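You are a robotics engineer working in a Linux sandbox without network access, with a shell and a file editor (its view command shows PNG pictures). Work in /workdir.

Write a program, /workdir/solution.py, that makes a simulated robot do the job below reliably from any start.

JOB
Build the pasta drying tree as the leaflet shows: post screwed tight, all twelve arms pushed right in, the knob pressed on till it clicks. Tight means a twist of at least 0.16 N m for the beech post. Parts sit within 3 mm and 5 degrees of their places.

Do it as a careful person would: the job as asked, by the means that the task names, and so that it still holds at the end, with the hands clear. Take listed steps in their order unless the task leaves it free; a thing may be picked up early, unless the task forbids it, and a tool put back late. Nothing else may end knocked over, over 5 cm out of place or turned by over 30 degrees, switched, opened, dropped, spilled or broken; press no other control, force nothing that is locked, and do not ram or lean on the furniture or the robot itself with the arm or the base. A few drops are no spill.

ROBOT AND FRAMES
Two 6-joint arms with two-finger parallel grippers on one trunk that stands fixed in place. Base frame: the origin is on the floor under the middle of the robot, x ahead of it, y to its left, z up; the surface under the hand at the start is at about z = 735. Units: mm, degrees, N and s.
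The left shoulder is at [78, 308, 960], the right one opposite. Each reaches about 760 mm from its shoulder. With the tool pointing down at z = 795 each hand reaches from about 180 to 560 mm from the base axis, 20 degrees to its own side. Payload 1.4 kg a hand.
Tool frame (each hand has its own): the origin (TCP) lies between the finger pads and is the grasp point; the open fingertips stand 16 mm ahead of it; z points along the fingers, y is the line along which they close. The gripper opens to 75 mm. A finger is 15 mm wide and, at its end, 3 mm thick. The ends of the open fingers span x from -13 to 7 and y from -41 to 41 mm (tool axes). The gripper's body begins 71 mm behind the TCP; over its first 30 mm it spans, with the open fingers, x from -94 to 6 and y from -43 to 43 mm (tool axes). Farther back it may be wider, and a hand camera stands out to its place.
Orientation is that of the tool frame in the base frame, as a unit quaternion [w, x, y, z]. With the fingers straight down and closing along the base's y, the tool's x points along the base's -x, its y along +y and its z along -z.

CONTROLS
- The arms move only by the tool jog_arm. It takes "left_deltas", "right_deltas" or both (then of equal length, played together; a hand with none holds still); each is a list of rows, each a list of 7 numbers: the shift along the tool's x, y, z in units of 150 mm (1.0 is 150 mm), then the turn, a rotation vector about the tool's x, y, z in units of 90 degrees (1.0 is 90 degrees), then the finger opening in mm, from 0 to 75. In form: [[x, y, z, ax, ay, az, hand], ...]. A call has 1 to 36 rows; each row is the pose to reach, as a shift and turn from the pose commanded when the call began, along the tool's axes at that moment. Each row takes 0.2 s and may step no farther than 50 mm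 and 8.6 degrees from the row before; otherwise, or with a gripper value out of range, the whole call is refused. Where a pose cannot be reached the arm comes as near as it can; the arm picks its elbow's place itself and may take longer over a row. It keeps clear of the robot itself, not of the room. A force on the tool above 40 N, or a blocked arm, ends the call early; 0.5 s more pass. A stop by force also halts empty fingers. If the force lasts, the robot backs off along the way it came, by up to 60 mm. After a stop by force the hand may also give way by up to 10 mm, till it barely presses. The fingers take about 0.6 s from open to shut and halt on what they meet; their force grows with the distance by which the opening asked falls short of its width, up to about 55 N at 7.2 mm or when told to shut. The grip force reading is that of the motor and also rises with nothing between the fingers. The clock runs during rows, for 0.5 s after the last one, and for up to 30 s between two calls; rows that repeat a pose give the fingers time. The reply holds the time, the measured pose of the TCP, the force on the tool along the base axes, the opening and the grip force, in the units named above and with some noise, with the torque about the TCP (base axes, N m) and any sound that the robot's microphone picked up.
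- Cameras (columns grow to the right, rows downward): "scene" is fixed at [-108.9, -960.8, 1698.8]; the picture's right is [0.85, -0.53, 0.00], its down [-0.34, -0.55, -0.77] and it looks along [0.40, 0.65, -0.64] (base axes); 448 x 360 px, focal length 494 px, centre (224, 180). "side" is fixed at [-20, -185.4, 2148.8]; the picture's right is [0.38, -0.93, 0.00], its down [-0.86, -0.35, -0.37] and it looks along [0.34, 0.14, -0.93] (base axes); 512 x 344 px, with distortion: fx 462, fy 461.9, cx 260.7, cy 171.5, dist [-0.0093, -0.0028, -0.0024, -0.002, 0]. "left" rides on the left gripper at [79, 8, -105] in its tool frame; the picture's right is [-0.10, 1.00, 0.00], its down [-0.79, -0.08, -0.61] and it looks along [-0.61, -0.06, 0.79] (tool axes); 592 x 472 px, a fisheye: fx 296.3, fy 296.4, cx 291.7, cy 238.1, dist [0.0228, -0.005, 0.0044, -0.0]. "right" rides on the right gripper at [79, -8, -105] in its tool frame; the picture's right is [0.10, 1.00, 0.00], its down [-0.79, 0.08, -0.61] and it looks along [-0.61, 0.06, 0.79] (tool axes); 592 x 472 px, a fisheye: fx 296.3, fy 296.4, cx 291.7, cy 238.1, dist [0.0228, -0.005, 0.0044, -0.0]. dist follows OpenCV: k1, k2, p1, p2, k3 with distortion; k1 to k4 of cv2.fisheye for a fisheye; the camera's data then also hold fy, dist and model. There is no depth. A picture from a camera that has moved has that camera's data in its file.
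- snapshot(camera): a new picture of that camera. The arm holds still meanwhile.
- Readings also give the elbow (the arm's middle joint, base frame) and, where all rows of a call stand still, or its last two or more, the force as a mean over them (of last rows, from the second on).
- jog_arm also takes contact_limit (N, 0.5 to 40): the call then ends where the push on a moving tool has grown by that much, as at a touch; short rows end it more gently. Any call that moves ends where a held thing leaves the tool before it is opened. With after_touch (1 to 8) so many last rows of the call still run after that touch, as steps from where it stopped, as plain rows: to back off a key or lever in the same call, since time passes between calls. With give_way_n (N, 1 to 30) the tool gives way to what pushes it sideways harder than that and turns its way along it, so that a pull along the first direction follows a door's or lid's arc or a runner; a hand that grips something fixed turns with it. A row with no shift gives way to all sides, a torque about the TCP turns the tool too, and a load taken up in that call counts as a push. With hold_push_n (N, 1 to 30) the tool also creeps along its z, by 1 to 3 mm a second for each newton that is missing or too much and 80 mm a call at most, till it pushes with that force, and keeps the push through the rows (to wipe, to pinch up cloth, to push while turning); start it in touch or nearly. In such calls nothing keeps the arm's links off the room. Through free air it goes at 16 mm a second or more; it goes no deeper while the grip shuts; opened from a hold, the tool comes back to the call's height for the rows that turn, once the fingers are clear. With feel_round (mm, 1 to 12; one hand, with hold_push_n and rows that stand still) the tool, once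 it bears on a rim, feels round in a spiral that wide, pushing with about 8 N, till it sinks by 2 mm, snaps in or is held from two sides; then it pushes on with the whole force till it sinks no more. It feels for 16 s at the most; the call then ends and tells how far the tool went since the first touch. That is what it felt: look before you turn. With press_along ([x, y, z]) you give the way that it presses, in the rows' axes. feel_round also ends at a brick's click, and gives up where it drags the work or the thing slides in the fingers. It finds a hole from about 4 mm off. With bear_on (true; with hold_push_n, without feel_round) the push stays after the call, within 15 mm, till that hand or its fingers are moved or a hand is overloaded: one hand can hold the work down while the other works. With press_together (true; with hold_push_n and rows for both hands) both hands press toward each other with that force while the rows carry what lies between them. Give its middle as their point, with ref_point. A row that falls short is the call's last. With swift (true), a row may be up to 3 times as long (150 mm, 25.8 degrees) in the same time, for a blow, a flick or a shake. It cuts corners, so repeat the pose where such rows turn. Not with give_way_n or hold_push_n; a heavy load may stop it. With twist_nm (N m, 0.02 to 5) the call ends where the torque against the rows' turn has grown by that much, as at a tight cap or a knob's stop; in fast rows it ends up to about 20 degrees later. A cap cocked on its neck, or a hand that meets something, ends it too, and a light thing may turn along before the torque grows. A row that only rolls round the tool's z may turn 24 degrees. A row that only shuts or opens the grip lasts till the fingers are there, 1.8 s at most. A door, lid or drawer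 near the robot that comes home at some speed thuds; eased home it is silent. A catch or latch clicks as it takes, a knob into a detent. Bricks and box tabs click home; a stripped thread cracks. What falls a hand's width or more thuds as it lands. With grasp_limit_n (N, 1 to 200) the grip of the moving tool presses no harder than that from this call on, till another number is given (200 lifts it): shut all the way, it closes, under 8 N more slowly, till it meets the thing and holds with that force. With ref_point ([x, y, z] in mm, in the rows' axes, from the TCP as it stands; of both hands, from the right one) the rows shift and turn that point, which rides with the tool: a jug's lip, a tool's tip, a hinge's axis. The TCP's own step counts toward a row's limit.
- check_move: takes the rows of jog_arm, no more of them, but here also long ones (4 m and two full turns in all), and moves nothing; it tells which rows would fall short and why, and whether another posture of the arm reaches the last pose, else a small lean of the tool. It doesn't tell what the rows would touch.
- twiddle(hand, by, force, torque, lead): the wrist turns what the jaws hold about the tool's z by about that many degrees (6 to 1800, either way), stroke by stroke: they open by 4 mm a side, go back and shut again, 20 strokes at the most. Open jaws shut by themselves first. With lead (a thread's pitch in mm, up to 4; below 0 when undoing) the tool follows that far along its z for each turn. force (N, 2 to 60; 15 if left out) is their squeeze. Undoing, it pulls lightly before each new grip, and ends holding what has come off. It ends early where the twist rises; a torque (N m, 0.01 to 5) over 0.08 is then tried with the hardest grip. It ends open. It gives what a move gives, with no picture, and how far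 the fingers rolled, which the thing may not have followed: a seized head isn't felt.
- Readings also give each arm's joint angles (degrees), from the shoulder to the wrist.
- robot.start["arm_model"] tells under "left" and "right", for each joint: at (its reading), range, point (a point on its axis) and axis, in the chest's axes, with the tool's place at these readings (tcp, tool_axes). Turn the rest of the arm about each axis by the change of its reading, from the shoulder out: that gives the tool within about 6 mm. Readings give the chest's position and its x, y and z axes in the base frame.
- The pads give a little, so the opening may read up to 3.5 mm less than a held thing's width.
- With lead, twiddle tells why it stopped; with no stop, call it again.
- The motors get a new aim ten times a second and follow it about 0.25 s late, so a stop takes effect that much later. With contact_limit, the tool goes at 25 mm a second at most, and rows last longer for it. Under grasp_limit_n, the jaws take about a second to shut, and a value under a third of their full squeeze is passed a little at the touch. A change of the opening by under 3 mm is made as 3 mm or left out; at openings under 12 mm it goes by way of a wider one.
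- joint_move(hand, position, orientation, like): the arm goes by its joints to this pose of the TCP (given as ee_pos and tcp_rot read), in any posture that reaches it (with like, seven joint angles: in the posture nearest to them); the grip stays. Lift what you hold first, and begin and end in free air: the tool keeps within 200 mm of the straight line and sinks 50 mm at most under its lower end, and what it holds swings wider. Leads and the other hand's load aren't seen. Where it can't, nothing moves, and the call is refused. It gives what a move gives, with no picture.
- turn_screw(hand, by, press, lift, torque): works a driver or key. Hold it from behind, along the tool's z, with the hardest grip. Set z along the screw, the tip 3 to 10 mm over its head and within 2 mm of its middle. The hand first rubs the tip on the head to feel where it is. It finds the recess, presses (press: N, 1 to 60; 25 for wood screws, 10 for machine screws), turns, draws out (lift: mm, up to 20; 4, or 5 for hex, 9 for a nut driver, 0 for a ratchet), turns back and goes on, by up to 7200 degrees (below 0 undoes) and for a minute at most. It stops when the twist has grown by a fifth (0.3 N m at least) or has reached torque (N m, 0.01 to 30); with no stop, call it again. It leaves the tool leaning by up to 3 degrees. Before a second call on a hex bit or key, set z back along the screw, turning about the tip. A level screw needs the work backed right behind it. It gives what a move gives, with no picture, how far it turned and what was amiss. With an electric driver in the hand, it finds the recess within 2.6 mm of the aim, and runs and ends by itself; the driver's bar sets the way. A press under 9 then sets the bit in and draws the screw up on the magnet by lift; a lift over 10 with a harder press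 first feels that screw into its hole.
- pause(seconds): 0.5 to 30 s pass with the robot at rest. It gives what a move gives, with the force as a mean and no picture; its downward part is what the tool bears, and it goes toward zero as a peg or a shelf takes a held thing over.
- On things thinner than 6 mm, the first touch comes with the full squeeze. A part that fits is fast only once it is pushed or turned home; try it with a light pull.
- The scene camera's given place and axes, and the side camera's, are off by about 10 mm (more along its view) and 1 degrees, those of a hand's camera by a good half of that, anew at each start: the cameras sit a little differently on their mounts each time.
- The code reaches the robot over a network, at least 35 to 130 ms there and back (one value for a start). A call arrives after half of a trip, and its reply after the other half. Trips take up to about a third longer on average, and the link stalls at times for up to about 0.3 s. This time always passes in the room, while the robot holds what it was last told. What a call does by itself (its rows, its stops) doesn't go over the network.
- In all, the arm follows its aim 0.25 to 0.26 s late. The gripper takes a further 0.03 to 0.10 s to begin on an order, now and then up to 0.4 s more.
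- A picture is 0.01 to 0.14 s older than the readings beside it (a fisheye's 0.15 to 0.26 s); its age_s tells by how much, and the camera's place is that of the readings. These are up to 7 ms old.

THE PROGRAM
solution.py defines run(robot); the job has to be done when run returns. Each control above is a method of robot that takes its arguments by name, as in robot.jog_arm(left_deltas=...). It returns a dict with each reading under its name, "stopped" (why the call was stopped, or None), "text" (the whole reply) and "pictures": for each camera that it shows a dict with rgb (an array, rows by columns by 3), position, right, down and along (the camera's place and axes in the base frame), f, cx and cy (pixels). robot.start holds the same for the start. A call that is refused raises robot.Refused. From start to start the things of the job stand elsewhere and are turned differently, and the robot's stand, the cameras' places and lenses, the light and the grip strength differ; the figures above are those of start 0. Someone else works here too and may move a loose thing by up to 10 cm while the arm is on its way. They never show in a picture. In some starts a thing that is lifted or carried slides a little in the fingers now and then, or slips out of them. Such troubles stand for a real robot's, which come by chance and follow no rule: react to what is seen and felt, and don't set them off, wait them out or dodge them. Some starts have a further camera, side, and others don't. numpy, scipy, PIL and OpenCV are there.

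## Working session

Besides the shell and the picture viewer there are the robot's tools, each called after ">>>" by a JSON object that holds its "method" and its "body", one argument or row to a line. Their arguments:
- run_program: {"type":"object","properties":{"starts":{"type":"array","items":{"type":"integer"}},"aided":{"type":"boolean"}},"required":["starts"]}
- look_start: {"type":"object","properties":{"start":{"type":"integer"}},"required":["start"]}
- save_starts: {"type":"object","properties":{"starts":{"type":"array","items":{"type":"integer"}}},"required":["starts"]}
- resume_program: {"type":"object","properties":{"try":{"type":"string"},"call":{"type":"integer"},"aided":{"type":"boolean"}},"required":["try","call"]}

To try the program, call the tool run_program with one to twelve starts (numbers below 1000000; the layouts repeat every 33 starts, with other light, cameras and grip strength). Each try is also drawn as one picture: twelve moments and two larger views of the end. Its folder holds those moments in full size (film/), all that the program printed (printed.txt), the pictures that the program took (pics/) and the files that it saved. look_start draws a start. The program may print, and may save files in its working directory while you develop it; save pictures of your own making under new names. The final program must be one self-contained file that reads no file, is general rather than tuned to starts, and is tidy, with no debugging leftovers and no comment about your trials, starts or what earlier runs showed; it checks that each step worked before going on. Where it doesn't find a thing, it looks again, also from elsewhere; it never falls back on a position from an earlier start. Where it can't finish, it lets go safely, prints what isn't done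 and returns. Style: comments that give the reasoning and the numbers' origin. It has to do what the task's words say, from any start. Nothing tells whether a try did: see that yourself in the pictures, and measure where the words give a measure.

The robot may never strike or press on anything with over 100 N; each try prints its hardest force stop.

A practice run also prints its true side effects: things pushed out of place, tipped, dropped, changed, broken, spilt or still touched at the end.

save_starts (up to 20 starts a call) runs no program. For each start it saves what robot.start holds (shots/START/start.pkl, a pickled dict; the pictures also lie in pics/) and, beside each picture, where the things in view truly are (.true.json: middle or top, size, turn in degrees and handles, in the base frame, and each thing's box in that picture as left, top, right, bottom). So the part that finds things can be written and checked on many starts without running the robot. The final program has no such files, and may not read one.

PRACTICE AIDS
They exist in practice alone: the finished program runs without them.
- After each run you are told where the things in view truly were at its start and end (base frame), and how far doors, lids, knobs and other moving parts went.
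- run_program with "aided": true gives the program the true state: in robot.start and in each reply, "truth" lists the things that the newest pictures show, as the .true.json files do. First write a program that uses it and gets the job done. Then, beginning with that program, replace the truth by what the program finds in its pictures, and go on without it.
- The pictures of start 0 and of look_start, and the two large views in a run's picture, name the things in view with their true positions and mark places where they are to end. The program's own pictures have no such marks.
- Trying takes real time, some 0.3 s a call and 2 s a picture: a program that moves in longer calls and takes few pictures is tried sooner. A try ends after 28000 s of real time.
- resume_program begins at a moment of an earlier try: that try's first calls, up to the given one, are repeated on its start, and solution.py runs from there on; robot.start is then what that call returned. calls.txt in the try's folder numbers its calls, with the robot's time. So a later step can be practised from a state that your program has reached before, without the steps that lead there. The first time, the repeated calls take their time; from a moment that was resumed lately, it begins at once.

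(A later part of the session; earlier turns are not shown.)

```bash
cd /workdir && cat src/dev_head.py src/dev_tail.py build.py sub.py harness.py hs.sh hh.sh lg.sh; ls runs | tail -20
```

```text
# ---- development only ----
DBG = dict(file=None, n=0, draw=None)
np.set_printoptions(precision=2, suppress=True, linewidth=220, legacy='1.25')
def dbg(*a):
    if DBG['file']: print(f"[{DBG['n']}]", *[round(float(x), 2) if isinstance(x, (float, np.floating)) else x for x in a], file=DBG['file'], flush=True)
def dbg_see(view, thing, uv, fits, share, change, maha, res):
    dbg(f'  see {view.arm.name[0]} {thing.name} n={len(uv)} share={share:.2f} m={maha:.0f} res={np.median(abs(res[fits])) if fits.any() else 0:.2f}', change)
    if DBG['draw']: DBG['draw'](view, thing, uv, fits)
def dbg_play(rig, moves, reply, count, options):
    for arm in moves:
        dbg(f'play {arm.name[0]} rows={count} t={reply["time_s"]} at', place(arm.tool()).round(1), 'lag', gap(arm.tool(), arm.tool(arm.told)).round(1), 'F', arm.force, 'w', arm.width, options or '', reply['stopped'] or '', [(k, v) for k, v in reply.items() if not k.startswith(('left_', 'right_', 'chest', 'left j', 'right j')) and k not in ('stopped', 'text', 'time_s', 'pictures', 'truth') and not k.startswith('stop')] or '')
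import pickle as _pickle, io as _io, zlib as _zlib, base64 as _b64
class _Pk(_pickle.Pickler):
    def persistent_id(s, o):
        if isinstance(o, type) and globals().get(o.__name__) is o and o.__module__ == Thing.__module__: return o.__name__
        if o is DBG.get('robot'): return '_robot'
class _Un(_pickle.Unpickler):
    def persistent_load(s, k): return DBG['robot'] if k == '_robot' else globals()[k]
def checkpoint(job, tag):
    b = _io.BytesIO(); _Pk(b).dump(job); open(f'ck_{DBG["n"]}_{tag}.bin', 'wb').write(_zlib.compress(b.getvalue())); dbg('CHECKPOINT', tag)
def restore(data):
    return _Un(_io.BytesIO(_zlib.decompress(data))).load()


# ---- development wrapper ----
import json as _json, time as _time, traceback as _tb
class _Rec:
    def __init__(s, robot):
        s._r = robot; s.Refused = robot.Refused; s.start = robot.start; s.t0 = _time.time()
        s._f = open('calls.jsonl', 'w'); s._w('start', {}, robot.start)
    def _w(s, name, kw, r):
        d = {k: v for k, v in r.items() if k != 'pictures'}
        d['pictures'] = {c: {k: v for k, v in p.items() if k != 'rgb'} for c, p in r.get('pictures', {}).items()}
        s._f.write(_json.dumps(dict(n=DBG['n'], name=name, kw=kw, r=d, real=round(_time.time() - s.t0, 1)), default=lambda o: o.tolist()) + '\n'); s._f.flush()
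        if name == 'snapshot' and r.get('truth'):
            th = r['truth']; th = th['things'] if isinstance(th, dict) else th
            line = ' '.join(t['name'][:5] + str([round(v) for v in (*t['centre'], t['yaw'], t['tilt'])]).replace(' ', '') for t in th if t['name'] in ('marble foot', 'beech post', 'red top knob') or (t['name'] == 'dowel arm' and t['centre'][2] != 757))
            if line != DBG.get('truth'): dbg('TRUTH', line)
            DBG['truth'] = line
    def __getattr__(s, name):
        if name.startswith('__'): raise AttributeError(name)
        def call(**kw):
            DBG['n'] += 1
            try: r = getattr(s._r, name)(**kw)
            except s.Refused as e:
                s._w(name, kw, {'refused': str(e)}); raise
            s._w(name, kw, r); return r
        return call
_run = run
def run(robot):
    DBG['file'] = open('dbg.txt', 'w'); DBG['n'] = globals().get('FIRST_CALL', 0); DBG['robot'] = rec = _Rec(robot)
    try:
        job = restore(_b64.b64decode(STATE)) if 'STATE' in globals() else None
        if 'experiment' in globals(): experiment(job or Job(rec))
        elif job: job.finish()
        else: _run(rec)
    except Exception:
        dbg(_tb.format_exc()); print(_tb.format_exc()[-500:])
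"""build.py [final] [exp=file.py] [ck=path.bin] [out=path]"""
import sys,re,base64,glob
a=dict(x.split('=') if '=' in x else (x,1) for x in sys.argv[1:])
P=[open(f).read() for f in sorted(glob.glob('/workdir/src/p[0-9]_*.py'))]
if 'final' in a:
    s=''.join(l for l in ''.join(P).splitlines(True) if not l.rstrip().endswith('#D'))
else:
    s=P[0]+open('/workdir/src/dev_head.py').read()+''.join(P[1:])
    if 'exp' in a: s+='\n'+open(a['exp']).read()
    if 'ck' in a:
        f=glob.glob(a['ck'])[0]; n=int(f.split('ck_')[-1].split('_')[0]); s+=f'\nSTATE="{base64.b64encode(open(f,"rb").read()).decode()}"\nFIRST_CALL={n}\n'; print(f,n)
    s+=open('/workdir/src/dev_tail.py').read()
compile(s,'solution.py','exec'); open(a.get('out','/workdir/solution.py'),'w').write(s)
def sub(f,a,b,n=1):
    f='/workdir/src/'+{1:'p1_base',2:'p2_vision',3:'p3_motion',4:'p4_job',5:'p5_post',6:'p6_arms'}[f]+'.py' if isinstance(f,int) else f
    s=open(f).read(); assert s.count(a)==n,(f,a,s.count(a))
    open(f,'w').write(s.replace(a,b))
"""harness.py exp=h.py starts.. : runs the job with perfect arms and no pictures, from recorded surveys (cached) or from the truth"""
from fakebot import *
import traceback,time
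from lay import truth
def from_truth(g,s):
    r=Plain(g,'/workdir/runs/011_start9'); g['DBG']['robot']=r; job=g['Job'](r); G=type('G',(),g); Z=G.Z
    for arm in job.arms: arm.told=arm.read=arm.q=G.SURVEY[3].copy()
    T=truth(s); clutter=G.GRID[...,0]<200
    for arm,rack in job.racks.items():
        d=[t for t in T if t['name']=='dowel arm' and t['centre'][1]*arm.side>0]; c=np.array([t['centre'] for t in d]); yaw=d[0]['yaw']; a=g['heading'](yaw+90)
        u=c@a; mid=c.mean(0)+a*((u.min()+u.max())/2-u.mean())
        if len(d)<6: mid=mid+a*arm.side*(190-np.ptp(u))/2
        job.put(rack,g['frame'](g['spin'](2,yaw),mid),g['flat'](1,1))
        for _,p,q,_ in rack.solids_at(rack.pose):
            job.dowels.append(job.add('dowel',G.DOWEL,width=12)); job.put(job.dowels[-1],g['along'](q-p,p,-Z),g['flat'](1,1))
        rack.solids=[]
    for t in T:
        c=np.array(t['centre'],float); tl=np.radians(t['tilt']); ax=g['heading'](t['yaw']-90)*np.sin(tl)+Z*np.cos(tl)
        if t['name']=='marble foot': job.put(job.foot,g['frame'](p=np.r_[c[:2],735]),np.ones(6))
        if t['name']=='beech post': job.put(job.post,g['along'](ax,c-125*ax),np.ones(6))
        if t['name']=='red top knob': job.put(job.knob,g['along'](ax,c-22.5*ax),np.ones(6))
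        if t['name']=='post holder': clutter|=g['norm'](G.GRID[...,:2]-c[:2])<42
    job.leaflet=g['distance_to'](G.GRID[...,0]>710); job.clutter=g['distance_to'](clutter|(G.GRID[...,0]>690)); job.spot=job.work_spot([job.knob,job.post])
    return job
def state(g,s,fresh=False):
    f=f'/tmp/rp/state{s}.bin'; g['DBG']['file']=None
    if not os.path.exists(f):
        D=[d for d in sorted(glob.glob(f'/workdir/runs/0*_start*')) if int(d.split('start')[1])%33==int(s) and os.path.exists(d+'/calls.jsonl') and d[14:17]>='007' and d[14:17]!='012' and len(glob.glob(d+'/pics/*.png'))>=12 and os.path.exists(d+'/dbg.txt') and open(d+'/dbg.txt').read(4).startswith(('[0]','[1]'))]
        if D:
            r=Plain(g,D[-1]); g['DBG']['robot']=r; job=g['Job'](r); job.survey()
        else: job=from_truth(g,int(s))
        g['DBG']['n']=s; CK(job,'x'); os.rename(f'ck_{s}_x.bin',f)
    g['DBG']['robot']=None
    return g['restore'](open(f,'rb').read())
def perfect(g,job):
    J=g['Job']; job.t=0; job.pics=0; job.robot=type('R',(),dict(snapshot=lambda s,camera:0))()
    where=lambda:[f.name for f in traceback.extract_stack()[-5:-2]]
    def play(self,moves,**o):
        moves={a:r for a,r in moves.items() if r}
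        if not moves: return True
        n=max(map(len,moves.values())); self.t+=.2*n+.7
        for arm,rows in moves.items():
            Q=np.array([q for q,_ in rows]); lee=g['leeway'](Q).min(); own=self.own_room(arm,Q,self.hand_balls(arm)).min()
            if lee<0: g['dbg']('WARN leeway',lee,arm.name,where(),Q[g['leeway'](Q).argmin()].round())
            if own<-3: g['dbg']('WARN body',own,arm.name,where())
            arm.told,arm.grip=rows[-1]; arm.read=arm.q=arm.told; arm.width=arm.grip or (43 if 'grasp_limit_n' in o else arm.width); arm.torque=arm.force=np.zeros(3)
            if where()[-1]=='mount_post' and len(rows)==5: arm.read=arm.q=rows[0][0]
        self.sounds=['click']; return True
    def picture(self,arm): self.pics+=1; return type('V',(),dict(arm=arm,q=arm.q))
    take=J.take
    def take2(self,picks,*a,**k):
        def squeeze(o,**k):
            for arm in o: arm.grip=0; arm.width=picks[arm][0].width-1
        self.squeeze=squeeze; take(self,picks,*a,**k); del self.squeeze
    g['veins']=lambda *a:0; g['turn_between']=lambda *a:-50
    def find_holes(self,v): self.tree.holes=list(g['HOLES']); return True
    job.__class__=type('P',(J,),dict(play=play,picture=picture,see=lambda *a,**k:1,take=take2,find_holes=find_holes))
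if __name__=='__main__':
    A=[a for a in sys.argv[1:] if '=' in a]; g=load(None,A); os.makedirs('/tmp/rp',exist_ok=True); os.chdir('/tmp/rp'); CK=g['checkpoint']; g['checkpoint']=lambda *a:None
    for s in [a for a in sys.argv[1:] if '=' not in a]:
        try:
            job=state(g,s); perfect(g,job); g['DBG']['file']=sys.stdout; g['DBG']['n']=s; t0=time.time()
            g['dry'](job)
        except Exception as e: print(s,'FAIL',repr(e),[f.name for f in traceback.extract_tb(e.__traceback__)][2:],getattr(job,'level',None) if 'job' in dir() else '') if type(e).__name__=='Mishap' else (traceback.print_exc(-3),sys.exit())
        print(s,'robot s',round(job.t),'pics',job.pics,'cpu',round(time.time()-t0,1),flush=True)
#!/bin/bash
cd /workdir; ./hh.sh ${EXP:-h1.py} ${@:-$(seq 0 32)} > /tmp/all.txt 2>&1
python3 - <<'E'
import re,collections
D=collections.defaultdict(dict)
for l in open('/tmp/all.txt'):
    m=re.match(r'\[(\d+)\] (WARN \w+|route short by) (\S+)(.*)',l)
    if m:
        k=m[2].split()[-1] if 'WARN' in m[2] else 'route'; v=float(m[3]); w=re.findall(r"'(\w+)'",m[4]); 
        if k not in D[int(m[1])] or v<D[int(m[1])][k][0]: D[int(m[1])][k]=(round(v),'/'.join(w[1:]))
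    m=re.match(r'(\d+) (FAIL.*|robot s .*)',l)
    if m: D[int(m[1])][m[2][:4]]=m[2].replace('robot s ','').replace('Mishap','')[:130]
    if 'Error' in l: print(l)
for s in sorted(D):
    if len(D[s])>1: print(s,*[f'{k}{v}' if isinstance(v,tuple) else v for k,v in D[s].items()])
print('times',[int(D[s]['robo'].split()[0]) for s in sorted(D) if 'robo' in D[s]])
E
#!/bin/bash
# hh.sh exp starts...
cd /workdir; e=$1; shift; a=(); b=(); i=0
for s in "$@"; do if ((i++%2)); then b+=($s); else a+=($s); fi; done
export OMP_NUM_THREADS=1 OPENBLAS_NUM_THREADS=1
python3 harness.py exp=$e ${a[@]} > /tmp/h1.txt 2>&1 & python3 harness.py exp=$e ${b[@]} > /tmp/h2.txt 2>&1; wait; cat /tmp/h1.txt /tmp/h2.txt
#!/bin/bash
# lg.sh rundir from to [regex to exclude]
grep -E "^\[" /workdir/runs/$1/dbg.txt | awk -v a=$2 -v b=$3 '{ if (match($0,/^\[[0-9]+\]/)) n=substr($0,2,RLENGTH-2)+0; if (n>=a && n<=b) print }' | grep -vE "${4:-^XXX}" | sed -E 's/ +/ /g; s/\[ /[/g; s/ \]/]/g; s/array//g; s/dowel arm/d/g' | sed -E "s/\[?\('stop[^)]*\)\]?,?//g" | cut -c1-${W:-210}
009_start9
010_start22
010_start3
010_start5
010_start6
011_start14
011_start3
011_start5
011_start6
011_start8
011_start9
012_start3
012_start6
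013_start0
013_start11
013_start14
013_start3
013_start6
013_start9
014_start0
```

```bash
cd /workdir && cat e6.py h1.py; W=200 ./lg.sh 014_start0 100 175 "see " | head -90
```

```text
def experiment(self):
    dowels = {arm: self.held(arm)[0] for arm in self.arms}
    tips = lambda tag: dbg(tag, [self.tip(arm, dowels[arm]) for arm in self.arms])
    spy = lambda: self.robot.snapshot(camera="scene")
    self.bear(self.seats(1), [0, 0, 2, 3, 3]); tips("touch")
    self.play(self.feel(self.seats(2), 4, 4)); tips("felt"); spy()
    last = 0
    for force in (0, 10, 20, 28, 35, 41, 47, 53, 59):
        self.bear(self.seats(HOLE_DEPTH), [(last + force) / 2, force, force, force]); tips(f"force {force}"); spy()
        last = force
        if self.reply['stopped']: last = 0; break
    self.bear(self.seats(HOLE_DEPTH), list(np.linspace(last, 0, 10)) + [0]); tips("relaxed"); spy()
    for pull in (-2, -4, -7):
        self.bear(self.seats(HOLE_DEPTH), [pull] * 3); tips(f"pull {pull}"); spy()
        if max(self.tip(arm, dowels[arm])[2] for arm in self.arms) > -11: break
    self.bear(self.seats(HOLE_DEPTH), [0, 5, 10, 10, 10, 5, 0]); tips("again"); spy()
    self.loosen(self.tree, flat(3, 2))
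    self.sight(self.arms)
    self.turn_tree()
    knob, tree = self.knob, self.tree
    top = carry(tree.pose, POST_H * Z)
    targets = frame(spin(2, AROUND), top + (SPIGOT_H + 20) * Z)
    plan = self.plan(knob, knob_grasps(AROUND, (25, 32, 39, 46)), targets, np.zeros(len(targets)))
    self.take({plan[0]: (knob, plan[1])})
    self.lift([plan[0]])
    arm = knob.holder
    self.rest(self.other(arm))
    tools = targets @ inv(knob.pose)
    score = self.ease(arm, tools, [], knob.width + SPARE, (0, HOVER)) + leeway(arm.rough_reading_for(tools))
    self.travel({arm: arm.reading_for(tools[score.argmax()])})
    seat = self.centre_over(arm, tree, POST_H + SPIGOT_H)
    checkpoint(self, "knobover")
    helper = self.other(arm)
    def spy2(tag):
        dbg(tag, place(inv(tree.pose) @ knob.world())); spy()
    spy2("over")
    self.play(self.feel({arm: (shifted(seat, -2 * Z), -Z)}, 4, 3.5)); spy2("felt")
    home = {arm: (shifted(seat, -SPIGOT_H * Z), -Z)}
    last = 0
    for force in (0, 5, 10, 16, 22, 28, 35, 42):
        self.bear(home, [(last + force) / 2, force, force, force]); spy2(f"force {force}")
        last = force
        if self.reply['stopped']: last = 0; break
        if 'heard' in self.reply: break
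    self.bear(home, list(np.linspace(last, 0, 6)) + [0]); spy2("relaxed")
    self.bear(home, [-2, -4, -4, -4]); spy2("pull")
    self.bear(home, [0, 4, 0, 0]); spy2("again")
    self.let_go(arm, [1, 1, 3, 1, 1, 1])
    self.withdraw(arm)
    self.look(helper, tree, knob)
    dbg("knob on", place(inv(tree.pose) @ knob.world())); spy()
def dry(job):
    job.assemble()
[107] play l rows=5 t=239.4 at [327.8 132.8 864.8] lag [2.3 -6.5 2.4 -1.5 -0.5 -0.4] F [-2.2 3.2 -1.] w 10.8 
[107] play r rows=5 t=239.4 at [348.2 -119.6 864.4] lag [1.2 5.6 1.5 1.5 -0.2 0.4] F [1.5 -1. -0.6] w 10.8 
[107] touch [([-1.02, 0.41, -0.87]), ([-1.61, -0.61, -1.73])]
[108] play l rows=22 t=244.4 at [331.6 120. 868.] lag [1.5 -3.3 2.9 -1.2 -0.4 -0.2] F [2.3 -0.9 -2.5] w 10.8 
[108] play r rows=22 t=244.4 at [349.9 -107.8 866.8] lag [0.6 2.5 1.7 0.6 0.1 0.3] F [1.7 1.3 -2.3] w 10.8 
[108] felt [([-8.7 , -0.84, -14.05]), ([-9.14, 0.7 , -13.43])]
[109] TRUTH marbl[336,5,752,63,0] dowel[332,86,862,-87,2] dowel[344,-77,861,96,2] beech[336,5,884,95,0] red t[315,242,757,91,0]
[110] play l rows=4 t=246.0 at [329.5 115.5 867.2] lag [-0.3 0.2 -3. 0.4 0.2 0.5] F [-2.3 3.9 2.4] w 10.8 
[110] play r rows=4 t=246.0 at [347.4 -103.5 865.7] lag [-0.1 0.1 -2.3 -0.8 0.1 -0.1] F [-2.2 -4. 2.8] w 10.8 
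[110] force 0 [([-3.84, 0.55, -18.29]), ([-3.63, -0.12, -17.92])]
[111] TRUTH marbl[336,5,752,63,0] dowel[331,84,862,-86,2] dowel[344,-74,861,95,2] beech[336,5,884,95,0] red t[315,242,757,91,0]
[112] play l rows=4 t=247.5 at [329.4 113.7 867.2] lag [7.6 -19.6 8.2 -5.1 -1.8 -1.8] F [-1.3 10. 1.2] w 10.8 
[112] play r rows=4 t=247.5 at [347.4 -101.6 866.9] lag [2.2 19.4 6.1 5.3 -0.8 1.6] F [-2. -10.3 0.7] w 10.8 
[112] force 10 [([-4.36, 0.97, -20.01]), ([-4.65, -0.32, -19.8])]
[113] TRUTH marbl[336,5,752,63,0] dowel[331,84,861,-86,2] dowel[343,-74,861,95,2] beech[336,5,884,95,0] red t[315,242,757,91,0]
[114] play l rows=4 t=249.1 at [330.3 112.6 868.2] lag [13. -39.3 20.5 -10.8 -3.9 -4.2] F [-4.1 17.4 -0.8] w 10.8 
[114] play r rows=4 t=249.1 at [346.9 -100. 867.2] lag [3.8 38.1 17.1 10.8 -1.1 3.7] F [1.6 -17.7 0.6] w 10.8 
[114] force 20 [([-5.55, 0.52, -21.19]), ([-5.67, -0.85, -21.42])]
[116] play l rows=4 t=250.7 at [330.8 111.3 869.5] lag [16.4 -53.7 31.2 -15.3 -5.5 -6.4] F [-4.3 21.3 -3.3] w 10.8 
[116] play r rows=4 t=250.7 at [347.3 -98.5 868.4] lag [3.3 51.9 26.2 15.4 -1.6 5.5] F [0.3 -23.6 -1.7] w 10.8 
[116] force 28 [([-6.97, 0.47, -22.6]), ([-7.05, -0.55, -22.93])]
[117] TRUTH marbl[336,5,752,63,0] dowel[331,84,862,-86,2] dowel[343,-74,861,95,2] beech[336,5,884,95,0] red t[315,242,757,91,0]
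[118] play l rows=4 t=252.2 at [330.9 109.9 870.] lag [18.7 -65.6 42. -19. -6.8 -8.4] F [-0.6 24.2 -5.1] w 10.8 
[118] play r rows=4 t=252.2 at [347.3 -97.3 868.4] lag [2.5 63.4 35.9 19.2 -1.8 7.4] F [0. -27.5 -1.] w 10.8 
[118] force 35 [([-7.91, 0.88, -23.93]), ([-7.31, -0.4 , -24.15])]
[120] play l rows=4 t=253.8 at [331.7 109.2 870.7] lag [19.3 -75.5 51.5 -22.1 -7.8 -10.2] F [-5. 27.8 -8.6] w 10.8 
[120] play r rows=4 t=253.8 at [347.1 -96.2 869.4] lag [1.5 72.6 43.7 22.5 -2.1 9.] F [1.6 -29.8 -2.] w 10.8 
[120] force 41 [([-8.9 , 0.5 , -24.76]), ([-8.64, -0.69, -25.22])]
[121] TRUTH marbl[336,5,753,63,0] dowel[331,84,862,-87,3] dowel[343,-74,861,95,2] beech[336,5,884,95,0] red t[315,242,757,91,0]
[122] play l rows=4 t=255.4 at [326.6 121.9 867.] lag [-0.3 -0.3 -0.1 0. 0. -0.1] F [2. 1.8 -1.6] w 10.8 stopped in row 4 (right hand): the arm was blocked; the commanded pose is now the measured one 
[122] play r rows=4 t=255.4 at [345.7 -109.5 864.6] lag [-0.3 0.3 -0.1 -0. -0. 0.1] F [1.3 -1.5 -2.6] w 10.8 stopped in row 4 (right hand): the arm was blocked; the commanded pose is now the measured 
[122] force 47 [([2.59, 2.77, -11.16]), ([4.36, -1.87, -11.67])]
[123] TRUTH marbl[335,7,752,63,0] dowel[328,91,861,-86,2] dowel[342,-81,859,95,1] beech[335,7,884,95,0] red t[315,242,757,91,0]
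[124] play l rows=11 t=258.4 at [327.1 116. 863.9] lag [2.1 -0.3 0.3 0.1 -0.5 0.5] F [1.6 3.1 -1.] w 10.8 
[124] play r rows=11 t=258.4 at [345.5 -100.1 863.3] lag [1.8 -3.2 0.1 -0.8 -0.5 -0.3] F [-0.4 -2.1 -2.8] w 10.8 
[124] relaxed [([0.23, 3.04, -17.54]), ([-1.48, -2.18, -21.42])]
[125] TRUTH marbl[335,7,752,63,0] dowel[329,86,859,-86,1] dowel[342,-72,858,95,1] beech[335,7,884,95,0] red t[315,242,757,91,0]
[126] play l rows=3 t=259.8 at [326.6 116.1 863.6] lag [0.8 4. -1.3 1.3 -0.3 0.6] F [-0.4 3.7 0.9] w 10.8 
[126] play r rows=3 t=259.8 at [345.3 -100.4 863.] lag [1.4 -7.3 -1.3 -2. -0.4 -0.4] F [-0.7 -2.3 -3.3] w 10.8 
[126] pull -2 [([0.63, 2.86, -17.36]), ([-1.08, -1.86, -21.17])]
[127] TRUTH marbl[335,7,752,63,0] dowel[329,85,859,-86,1] dowel[342,-72,858,95,1] beech[335,7,884,95,0] red t[315,242,757,91,0]
[128] play l rows=3 t=261.1 at [326.4 116.3 863.2] lag [-0.7 8.2 -2.9 2.5 0.1 1.] F [2.3 2.1 -0.1] w 10.8 
[128] play r rows=3 t=261.1 at [345.1 -100.9 862.9] lag [1. -11.1 -2.8 -3.2 -0.3 -0.6] F [3. 0. -2.1] w 10.8 
[128] pull -4 [([0.84, 3.24, -17.15]), ([-0.97, -1.95, -20.71])]
[129] TRUTH marbl[335,7,752,63,0] dowel[329,85,858,-86,1] dowel[342,-72,858,95,1] beech[335,7,884,95,0] red t[315,242,757,91,0]
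[130] play l rows=3 t=262.5 at [326.5 116.9 862.6] lag [-3.6 14.3 -4.9 4.3 0.7 1.5] F [1. 1.3 2.] w 10.8 
[130] play r rows=3 t=262.5 at [345.7 -102.8 862.3] lag [-0.6 -15.8 -4.5 -4.9 -0.1 -0.8] F [1.8 1.2 0.7] w 10.8 
[130] pull -7 [([1.54, 2.84, -16.62]), ([-0.27, -1.03, -18.78])]
[131] TRUTH marbl[335,7,752,63,0] dowel[329,85,858,-86,1] dowel[341,-73,858,95,1] beech[335,7,884,95,0] red t[315,242,757,91,0]
[132] play l rows=7 t=264.7 at [327.1 116.1 864.8] lag [2. -0.4 -0.5 0.2 -0.8 -0.2] F [1. 5.5 1.7] w 10.8 
[132] play r rows=7 t=264.7 at [346. -101. 864.5] lag [1.3 -2.4 -1.1 -1. -0.6 0.1] F [-3.3 -1.2 -3.8] w 10.8 
[132] again [([-0.77, 1.73, -17.42]), ([-2.92, -0.9 , -20.54])]
[133] TRUTH marbl[335,7,753,63,0] dowel[328,85,859,-85,1] dowel[342,-72,859,95,0] beech[335,7,884,95,0] red t[315,242,757,91,0]
[134] tip left [-1.45 0.18 -15.84]
[135] tip right [-1.51 -0.3 -17.15]
[136] play l rows=12 t=268.2 at [377.9 109.4 867.7] lag [1.8 0.9 -2.5 -0.4 -0.2 1.] F [-4.3 4. -2.2] w 10.8 
[136] play r rows=12 t=268.2 at [313.6 -98. 863.5] lag [2.5 -3.5 -0.3 -1.7 -1.3 0.4] F [0.9 -3.4 -2.2] w 10.8 
[137] play l rows=9 t=271.0 at [394.1 129.5 921.6] lag [-5.5 10.4 -3.4 4. 0.8 1.] F [-0.7 -0.6 -0.7] w 28.8 
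[137] play r rows=9 t=271.0 at [306.4 -121.1 915.5] lag [-1.5 -10.8 -3.2 -4.7 0. -0.7] F [-1.1 -0.6 -1.6] w 28.8 
[138] TRUTH marbl[343,5,752,42,0] dowel[368,81,856,-108,3] dowel[320,-70,856,72,2] beech[343,5,884,74,0] red t[315,242,757,91,0]
[139] level done [345.19 5.23 759.03] 12.61
[139] plan knob 88.0 ('left', ([345.08, 5.35, 1029.03]), ([0.31, -0.56, -0.77]), ([0.44, -0.44, -0.78]))
[140] play r rows=9 t=273.9 at [286.3 -319.4 1039.7] lag [-5.4 -0.7 13.3 -5. 0.5 -1.4] F [-0.7 1.2 -1.3] w 28.8 
[141] play l rows=8 t=276.1 at [306.6 260.5 803.8] lag [-9.7 18.2 8.7 3.9 0.7 1.4] F [1.9 0.9 -1.2] w 49.9 
[143] play l rows=10 t=279.0 at [323.6 223.6 762.8] lag [-8.6 22.6 3.4 4.6 1.1 1.4] F [0. -0.1 1.3] w 49.9 
[144] play l rows=8 t=281.2 at [313.2 245.7 764.8] lag [-9.8 22.4 5.7 4.6 1.1 1.] F [0.8 0.2 -1.4] w 49.9 
[145] play l rows=2 t=282.9 at [312.7 246.3 764.5] lag [-9.3 21.8 6. 4.5 1.1 1.] F [-0.5 -0.9 1.3] w 30.4 {'grasp_limit_n': 200} 
[146] play l rows=6 t=284.8 at [309.3 250.8 809.1] lag [-8.7 17.2 6.2 4.3 0.9 1.] F [0.1 -0.8 -3.1] w 30.4 
[147] TRUTH marbl[343,5,752,42,0] dowel[368,81,856,-108,3] dowel[320,-70,856,72,2] beech[343,5,884,74,0] red t[311,246,801,91,0]
[148] play l rows=12 t=288.0 at [338.2 9.3 1076.3] lag [2. 0.8 -14.6 4.3 1.2 1.4] F [-0.6 0.8 -1.3] w 30.6 
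[149] TRUTH marbl[343,5,752,42,0] dowel[368,81,856,-108,3] dowel[320,-70,856,72,2] beech[343,5,884,74,0] red t[342,2,1067,105,4]
[149] viewpoint 60 55 0 7.65 [(-49.34732132737681, 15)]
[150] play r rows=8 t=290.4 at [300.2 -78.5 1094.1] lag [-0.3 5.3 -6.8 -4.5 -0.5 -0.4] F [-0.2 -0.8 0.2] w 74.5 
[151] knob off [1.04 4.51 -24.09 5.33 1.78 -0.02]
[152] play l rows=6 t=292.4 at [340.9 8.8 1055.8] lag [0.9 1.8 -16.1 5.1 1. 1.1] F [-0.7 0.8 0.] w 30.6 
[152] viewpoint 15 70 0 23.19 [(-49.34732132737681, 15), (62.13113525947379, 80)]
[153] play r rows=12 t=295.6 at [244. -25.4 1071.5] lag [1.1 3.3 -9.7 -4.4 -0.1 -1.2] F [0.1 1.2 1.1] w 74.5 
[154] TRUTH marbl[343,5,752,42,0] dowel[368,81,856,-108,3] dowel[320,-70,856,72,2] beech[343,5,884,74,0] red t[345,5,1045,105,2]
[154] knob off [-0.26 0.37 -9.1 -0.07 -0.14 -0.]
[155] play l rows=4 t=297.2 at [340. 10.1 1043.9] lag [1.5 1.1 -13.2 4.3 0.3 1.] F [2.1 -2.1 2.1] w 30.6 
[156] TRUTH marbl[343,5,752,42,0] dowel[368,81,856,-108,3] dowel[320,-70,856,72,2] beech[343,5,884,74,0] red t[344,7,1033,105,2]
[156] knob off [1.09 -1.49 2.79 -1. -0.65 -0.]
[157] play l rows=3 t=298.6 at [340.9 9.8 1045.1] lag [1.5 0.3 -11.9 3.9 0.6 1.] F [1.1 -1. 0.5] w 30.6 
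[158] TRUTH marbl[343,5,752,42,0] dowel[368,81,856,-108,3] dowel[320,-70,856,72,2] beech[343,5,884,74,0] red t[344,6,1035,105,2]
[158] knob off [-0.2 -0.8 1.46 -0.51 0.36 0.]
[158] CHECKPOINT knobover
[158] over [0.82 0.05 253.54]
[160] play l rows=24 t=304.4 at [339.8 9.3 1035.8] lag [-2.2 5.2 -15.3 5. 1.9 1.3] F [1.2 -2.6 0.6] w 30.6 
[160] felt [-0.01 1.22 244.23]
[161] TRUTH marbl[343,5,752,42,0] dowel[367,81,856,-108,3] dowel[320,-70,856,72,2] beech[343,5,884,74,0] red t[343,5,1026,105,2]
```

```bash
cd /workdir && grep -h -o -E "\('[^']*(as far as|out of reach|other arm)[^)]*\)" runs/013_*/dbg.txt | sort | uniq -c | sort -rn | head -8 | cut -c1-260; grep -h -o -E "stopped in row.{0,140}" runs/013_*/dbg.txt | sed -E 's/[0-9.]+/N/g' | sort | uniq -c | sort -rn | head -6; grep -h "heard" runs/014*/dbg.txt | cut -c1-250 | head -3; cat t_sv.py | head -30
```

```text
      4 ('left hand out of reach, approached as far as the arm can', 'row 1 (row 1: the arm would meet the other arm; short by 5.0 mm and 5.0 degrees)
      2 ('right hand out of reach, approached as far as the arm can', 'row 8 (row 8: joint 4 at its end (1 is at the shoulder)
      1 ('left hand out of reach, approached as far as the arm can', 'row 3 (row 3: the arm would meet the other arm; short by 8.0 mm and 0.0 degrees)
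      1 ('left hand out of reach, approached as far as the arm can', 'row 2 (row 2: the arm would meet the other arm; short by 10.0 mm and 13.0 degrees)
      1 ('left hand out of reach, approached as far as the arm can', 'row 1 (row 1: the arm would meet the other arm; short by 4.0 mm and 0.0 degrees)
      1 ('left hand out of reach, approached as far as the arm can', 'row 1 (row 1: the arm would meet the other arm; short by 3.0 mm and 4.0 degrees)
     13 stopped in row N (right hand): the force on the tool passed its limit at N N (the readings are from after the stop); the commanded pose is now the measur
     13 stopped in row N (right hand)', 'the force on the tool passed its limit at N N (the readings are from after the stop); the commanded pose is now the meas
      1 stopped in row N (right hand): the held thing left the tool; the commanded pose is now the measured one [('stopped in row N (right hand)', 'the held thing
      1 stopped in row N (right hand): the held thing left the tool; the commanded pose is now the measured one [('stopped in row N (right hand)', 'the held thi
[172] play l rows=4 t=313.7 at [ 337.6   11.9 1026.8] lag [-31.7  33.3 -40.9  12.5  10.1   1.6] F [ 0.6 -2.5 16.8] w 30.6   [('heard', 'snap')]
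from harness import *
g=load(None); os.chdir('/tmp/rp'); g['DBG']['file']=sys.stdout
r=Plain(g,'/workdir/runs/'+sys.argv[1]); g['DBG']['robot']=r; job=g['Job'](r); save=drawer(g); 
pic=job.picture
def picture(arm):
    g['DBG']['n']+=1; v=pic(arm); v.n=g['DBG']['n']; return v
job.picture=picture
t0=time.time(); job.survey(); save(); print('cpu',time.time()-t0)
for t in job.things:
    if t.pose is not None: print(t.name, g['carry'](t.pose,[0,0,75*(t.name=='dowel')]).round(1), t.pose[:3,2].round(2))
```

```bash
cd /workdir && diff -rq src src_v3; cat > /tmp/ed1.py <<'E'
import sys; sys.path.insert(0,'/workdir')
from sub import sub
# ---- vision
sub(2,"""        keep = ~hidden(local, points, self.solids, -BEVEL)
""","""        keep = ~hidden(local, points, self.solids, -BEVEL) & ~hidden(local, points, self.frame, 2)
""")
sub(2,"""        self.frame = list(frame_)               # solids to keep clear of, which pictures are not fitted to
""","""        self.frame = list(frame_)               # solids that are in the way, but not fitted to pictures
""")
sub(2,"others = self.solids(without=[thing]) if thing.solids else []","others = self.solids([thing], frames=True) if thing.solids else []")
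sub(2,"""        self.width = self.grip = 75.0
        self.load = 0.0
""","""        self.width = self.grip = 75.0
        self.load = 0.0
        self.trust = 30                         # how many readings in free air the told pose is worth
""")
# ---- motion
sub(3,"import","import",0)
sub(3,"""        self.variety = 0.0                      # grows after mishaps, so that plans do not repeat
""","""        self.variety = 0.0                      # grows after mishaps, so that plans do not repeat
        self.stopped, self.heard = None, ""
""")
sub(3,"""            for middle, r in zip(middles[0, ::2], sizes[::2]):
                room = np.minimum(room, norm(centres - middle) - r - 12)
""","""            # The robot keeps a wide berth between one arm's links and anything of the other.
            links = [np.arange(len(r)) >= len(r) - 4 for r in (radii, sizes)]
            apart = cdist(centres.reshape(-1, 3), middles[0]).reshape(room.shape + (-1,)) - sizes
            room = np.minimum(room, (apart - np.where(np.logical_or.outer(*links), 42, 10)).min(-1))
""")
sub(1,"from scipy.spatial.transform import Rotation\n","from scipy.spatial.distance import cdist\nfrom scipy.spatial.transform import Rotation\n")
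sub(3,'''    def route(self, arm, goal, start=None, without=()):
        """A clear joint path: straight if it can be, else by the nearest of many random stations."""
        start = arm.told if start is None else start
        ends = self.clearance(arm, np.array([start, goal]), without)
''','''    def route(self, arm, goal, berth):
        """A clear joint path: straight if it can be, else by the nearest of many random stations."""
        start = arm.told
        ends = self.clearance(arm, np.array([start, goal]))
''')
sub(3,"""            # 20 mm is asked on the way, for cut corners and lag; near the ends only what they have.
""","""            # The berth is for cut corners and lag; near the ends only what they have is asked.
""")
sub(3,"np.minimum(20, np.minimum(ends[0] + run / 2,","np.minimum(berth, np.minimum(ends[0] + run / 2,")
sub(3,"spare = (self.clearance(arm, path, without) - wanted).min()","spare = (self.clearance(arm, path) - wanted).min()")
sub(3,"if best[0] < -12:","if best[0] < 8 - berth:")
sub(3,"""            short = [key for key in reply if "out of reach" in key or "as far as" in key]
            for arm, rows in moves.items():
                arm.told, arm.grip = rows[done - 1]
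                if reply["stopped"] or short or "hold_push_n" in options:
                    arm.told = arm.read
            dbg_play(self, moves, reply, count, options)  #D
            self.reply = reply
""","""            self.stopped = reply["stopped"]
            self.heard += str(reply.get("heard") or "")
            cut = self.stopped or any("out of reach" in key or "as far as" in key for key in reply)
            for arm, rows in moves.items():
                arm.told, arm.grip = rows[done - 1]
            for arm in self.arms if cut else []:    # both are then commanded to where they were
                arm.told, arm.trust = arm.read, 0
            dbg_play(self, moves, reply, count, options)  #D
""")
sub(3,"""            if reply["stopped"] or short:
                return False
        return True
""","""            if cut:
                return False
        return True

    def catch_up(self, arms):
        \"\"\"After a stop the commanded pose is only roughly known; readings in free air tell it anew.\"\"\"
        for arm in arms:
            if not arm.load:
                arm.trust += 1
                arm.told = arm.told + (arm.read - arm.told) / arm.trust
""")
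sub(3,'''    def travel(self, goals, grip=None, without=()):
        """Takes arms to joint readings by clear ways, empty hands with this opening."""
        for _ in range(3):
            moves = {arm: self.rows(arm, self.route(arm, q, without=without), TRAVEL, None if self.held(arm) else grip)
                     for arm, q in goals.items()}
            if self.play({arm: rows + rows[-1:] for arm, rows in moves.items()}):
                return
        raise Mishap("an arm was stopped on its way")
''','''    def travel(self, goals, grip=None, berth=20):
        """Takes arms to joint readings by clear ways, empty hands with this opening.

        Where the robot finds a way too near itself, the arms go one at a time and wider.
        """
        moves = {arm: self.rows(arm, self.route(arm, q, berth), TRAVEL, None if self.held(arm) else grip)
                 for arm, q in goals.items()}
        if self.play({arm: rows + rows[-1:] for arm, rows in moves.items()}):
            return self.catch_up(goals)
        if self.stopped or berth > 40:
            raise Mishap("an arm was stopped on its way")
        for arm, q in goals.items():
            self.travel({arm: q}, grip, berth + 20)
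''')
sub(3,"""            late = {arm: T for arm, T in goals.items() if norm(off[arm] * [1, 1, 1, 1.5, 1.5, 1.5]) > within}
""","""            late = {arm: T for arm, T in goals.items()      # friction reads up to 10 N; more is a touch
                    if norm(off[arm] * [1, 1, 1, 1.5, 1.5, 1.5]) > within and norm(arm.force) < 10}
""")
# ---- handling
sub(4,"""HOVER = 60.0 ""","""REST = np.array([-35.0, 0, 90, 85, 90, 0])      # out to the side, clear of the tree and the other arm
HOVER = 60.0 """)
sub(4,'''        """Takes hands to their own sides, clear of the tree and the racks."""
        self.travel({arm: SURVEY[0] for arm in arms if norm(arm.told - SURVEY[0]) > 1})
''','''        self.travel({arm: REST for arm in arms if norm(arm.told - REST) > 4})
''')
sub(4,"""        self.squeeze({arm: 0 for arm in picks}, grasp_limit_n=200)
""","""        # A finger that bears on the table would rub as it shuts.
        self.glide({arm: shifted(arm.tool(), 1.5 * Z) for arm in picks if arm.force[2] > 10}, GENTLE)
        self.squeeze({arm: 0 for arm in picks}, grasp_limit_n=200)
""")
sub(4,"""            moves[arm] += moves[arm][-1:]
        self.play(moves)
""","""            moves[arm] += moves[arm][-1:]
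        if self.play(moves):
            self.catch_up(arms)
""")
E
python3 /tmp/ed1.py && grep -n "without=\|without)" src/p[456]*.py | head
```

```text
Files src/dev_head.py and src_v3/dev_head.py differ
src/p4_job.py:47:    def free_table(self, without):
src/p5_post.py:152:    def work_spot(self, without):
src/p5_post.py:156:        free = self.free_table([self.foot] + without) - FOOT_R
```

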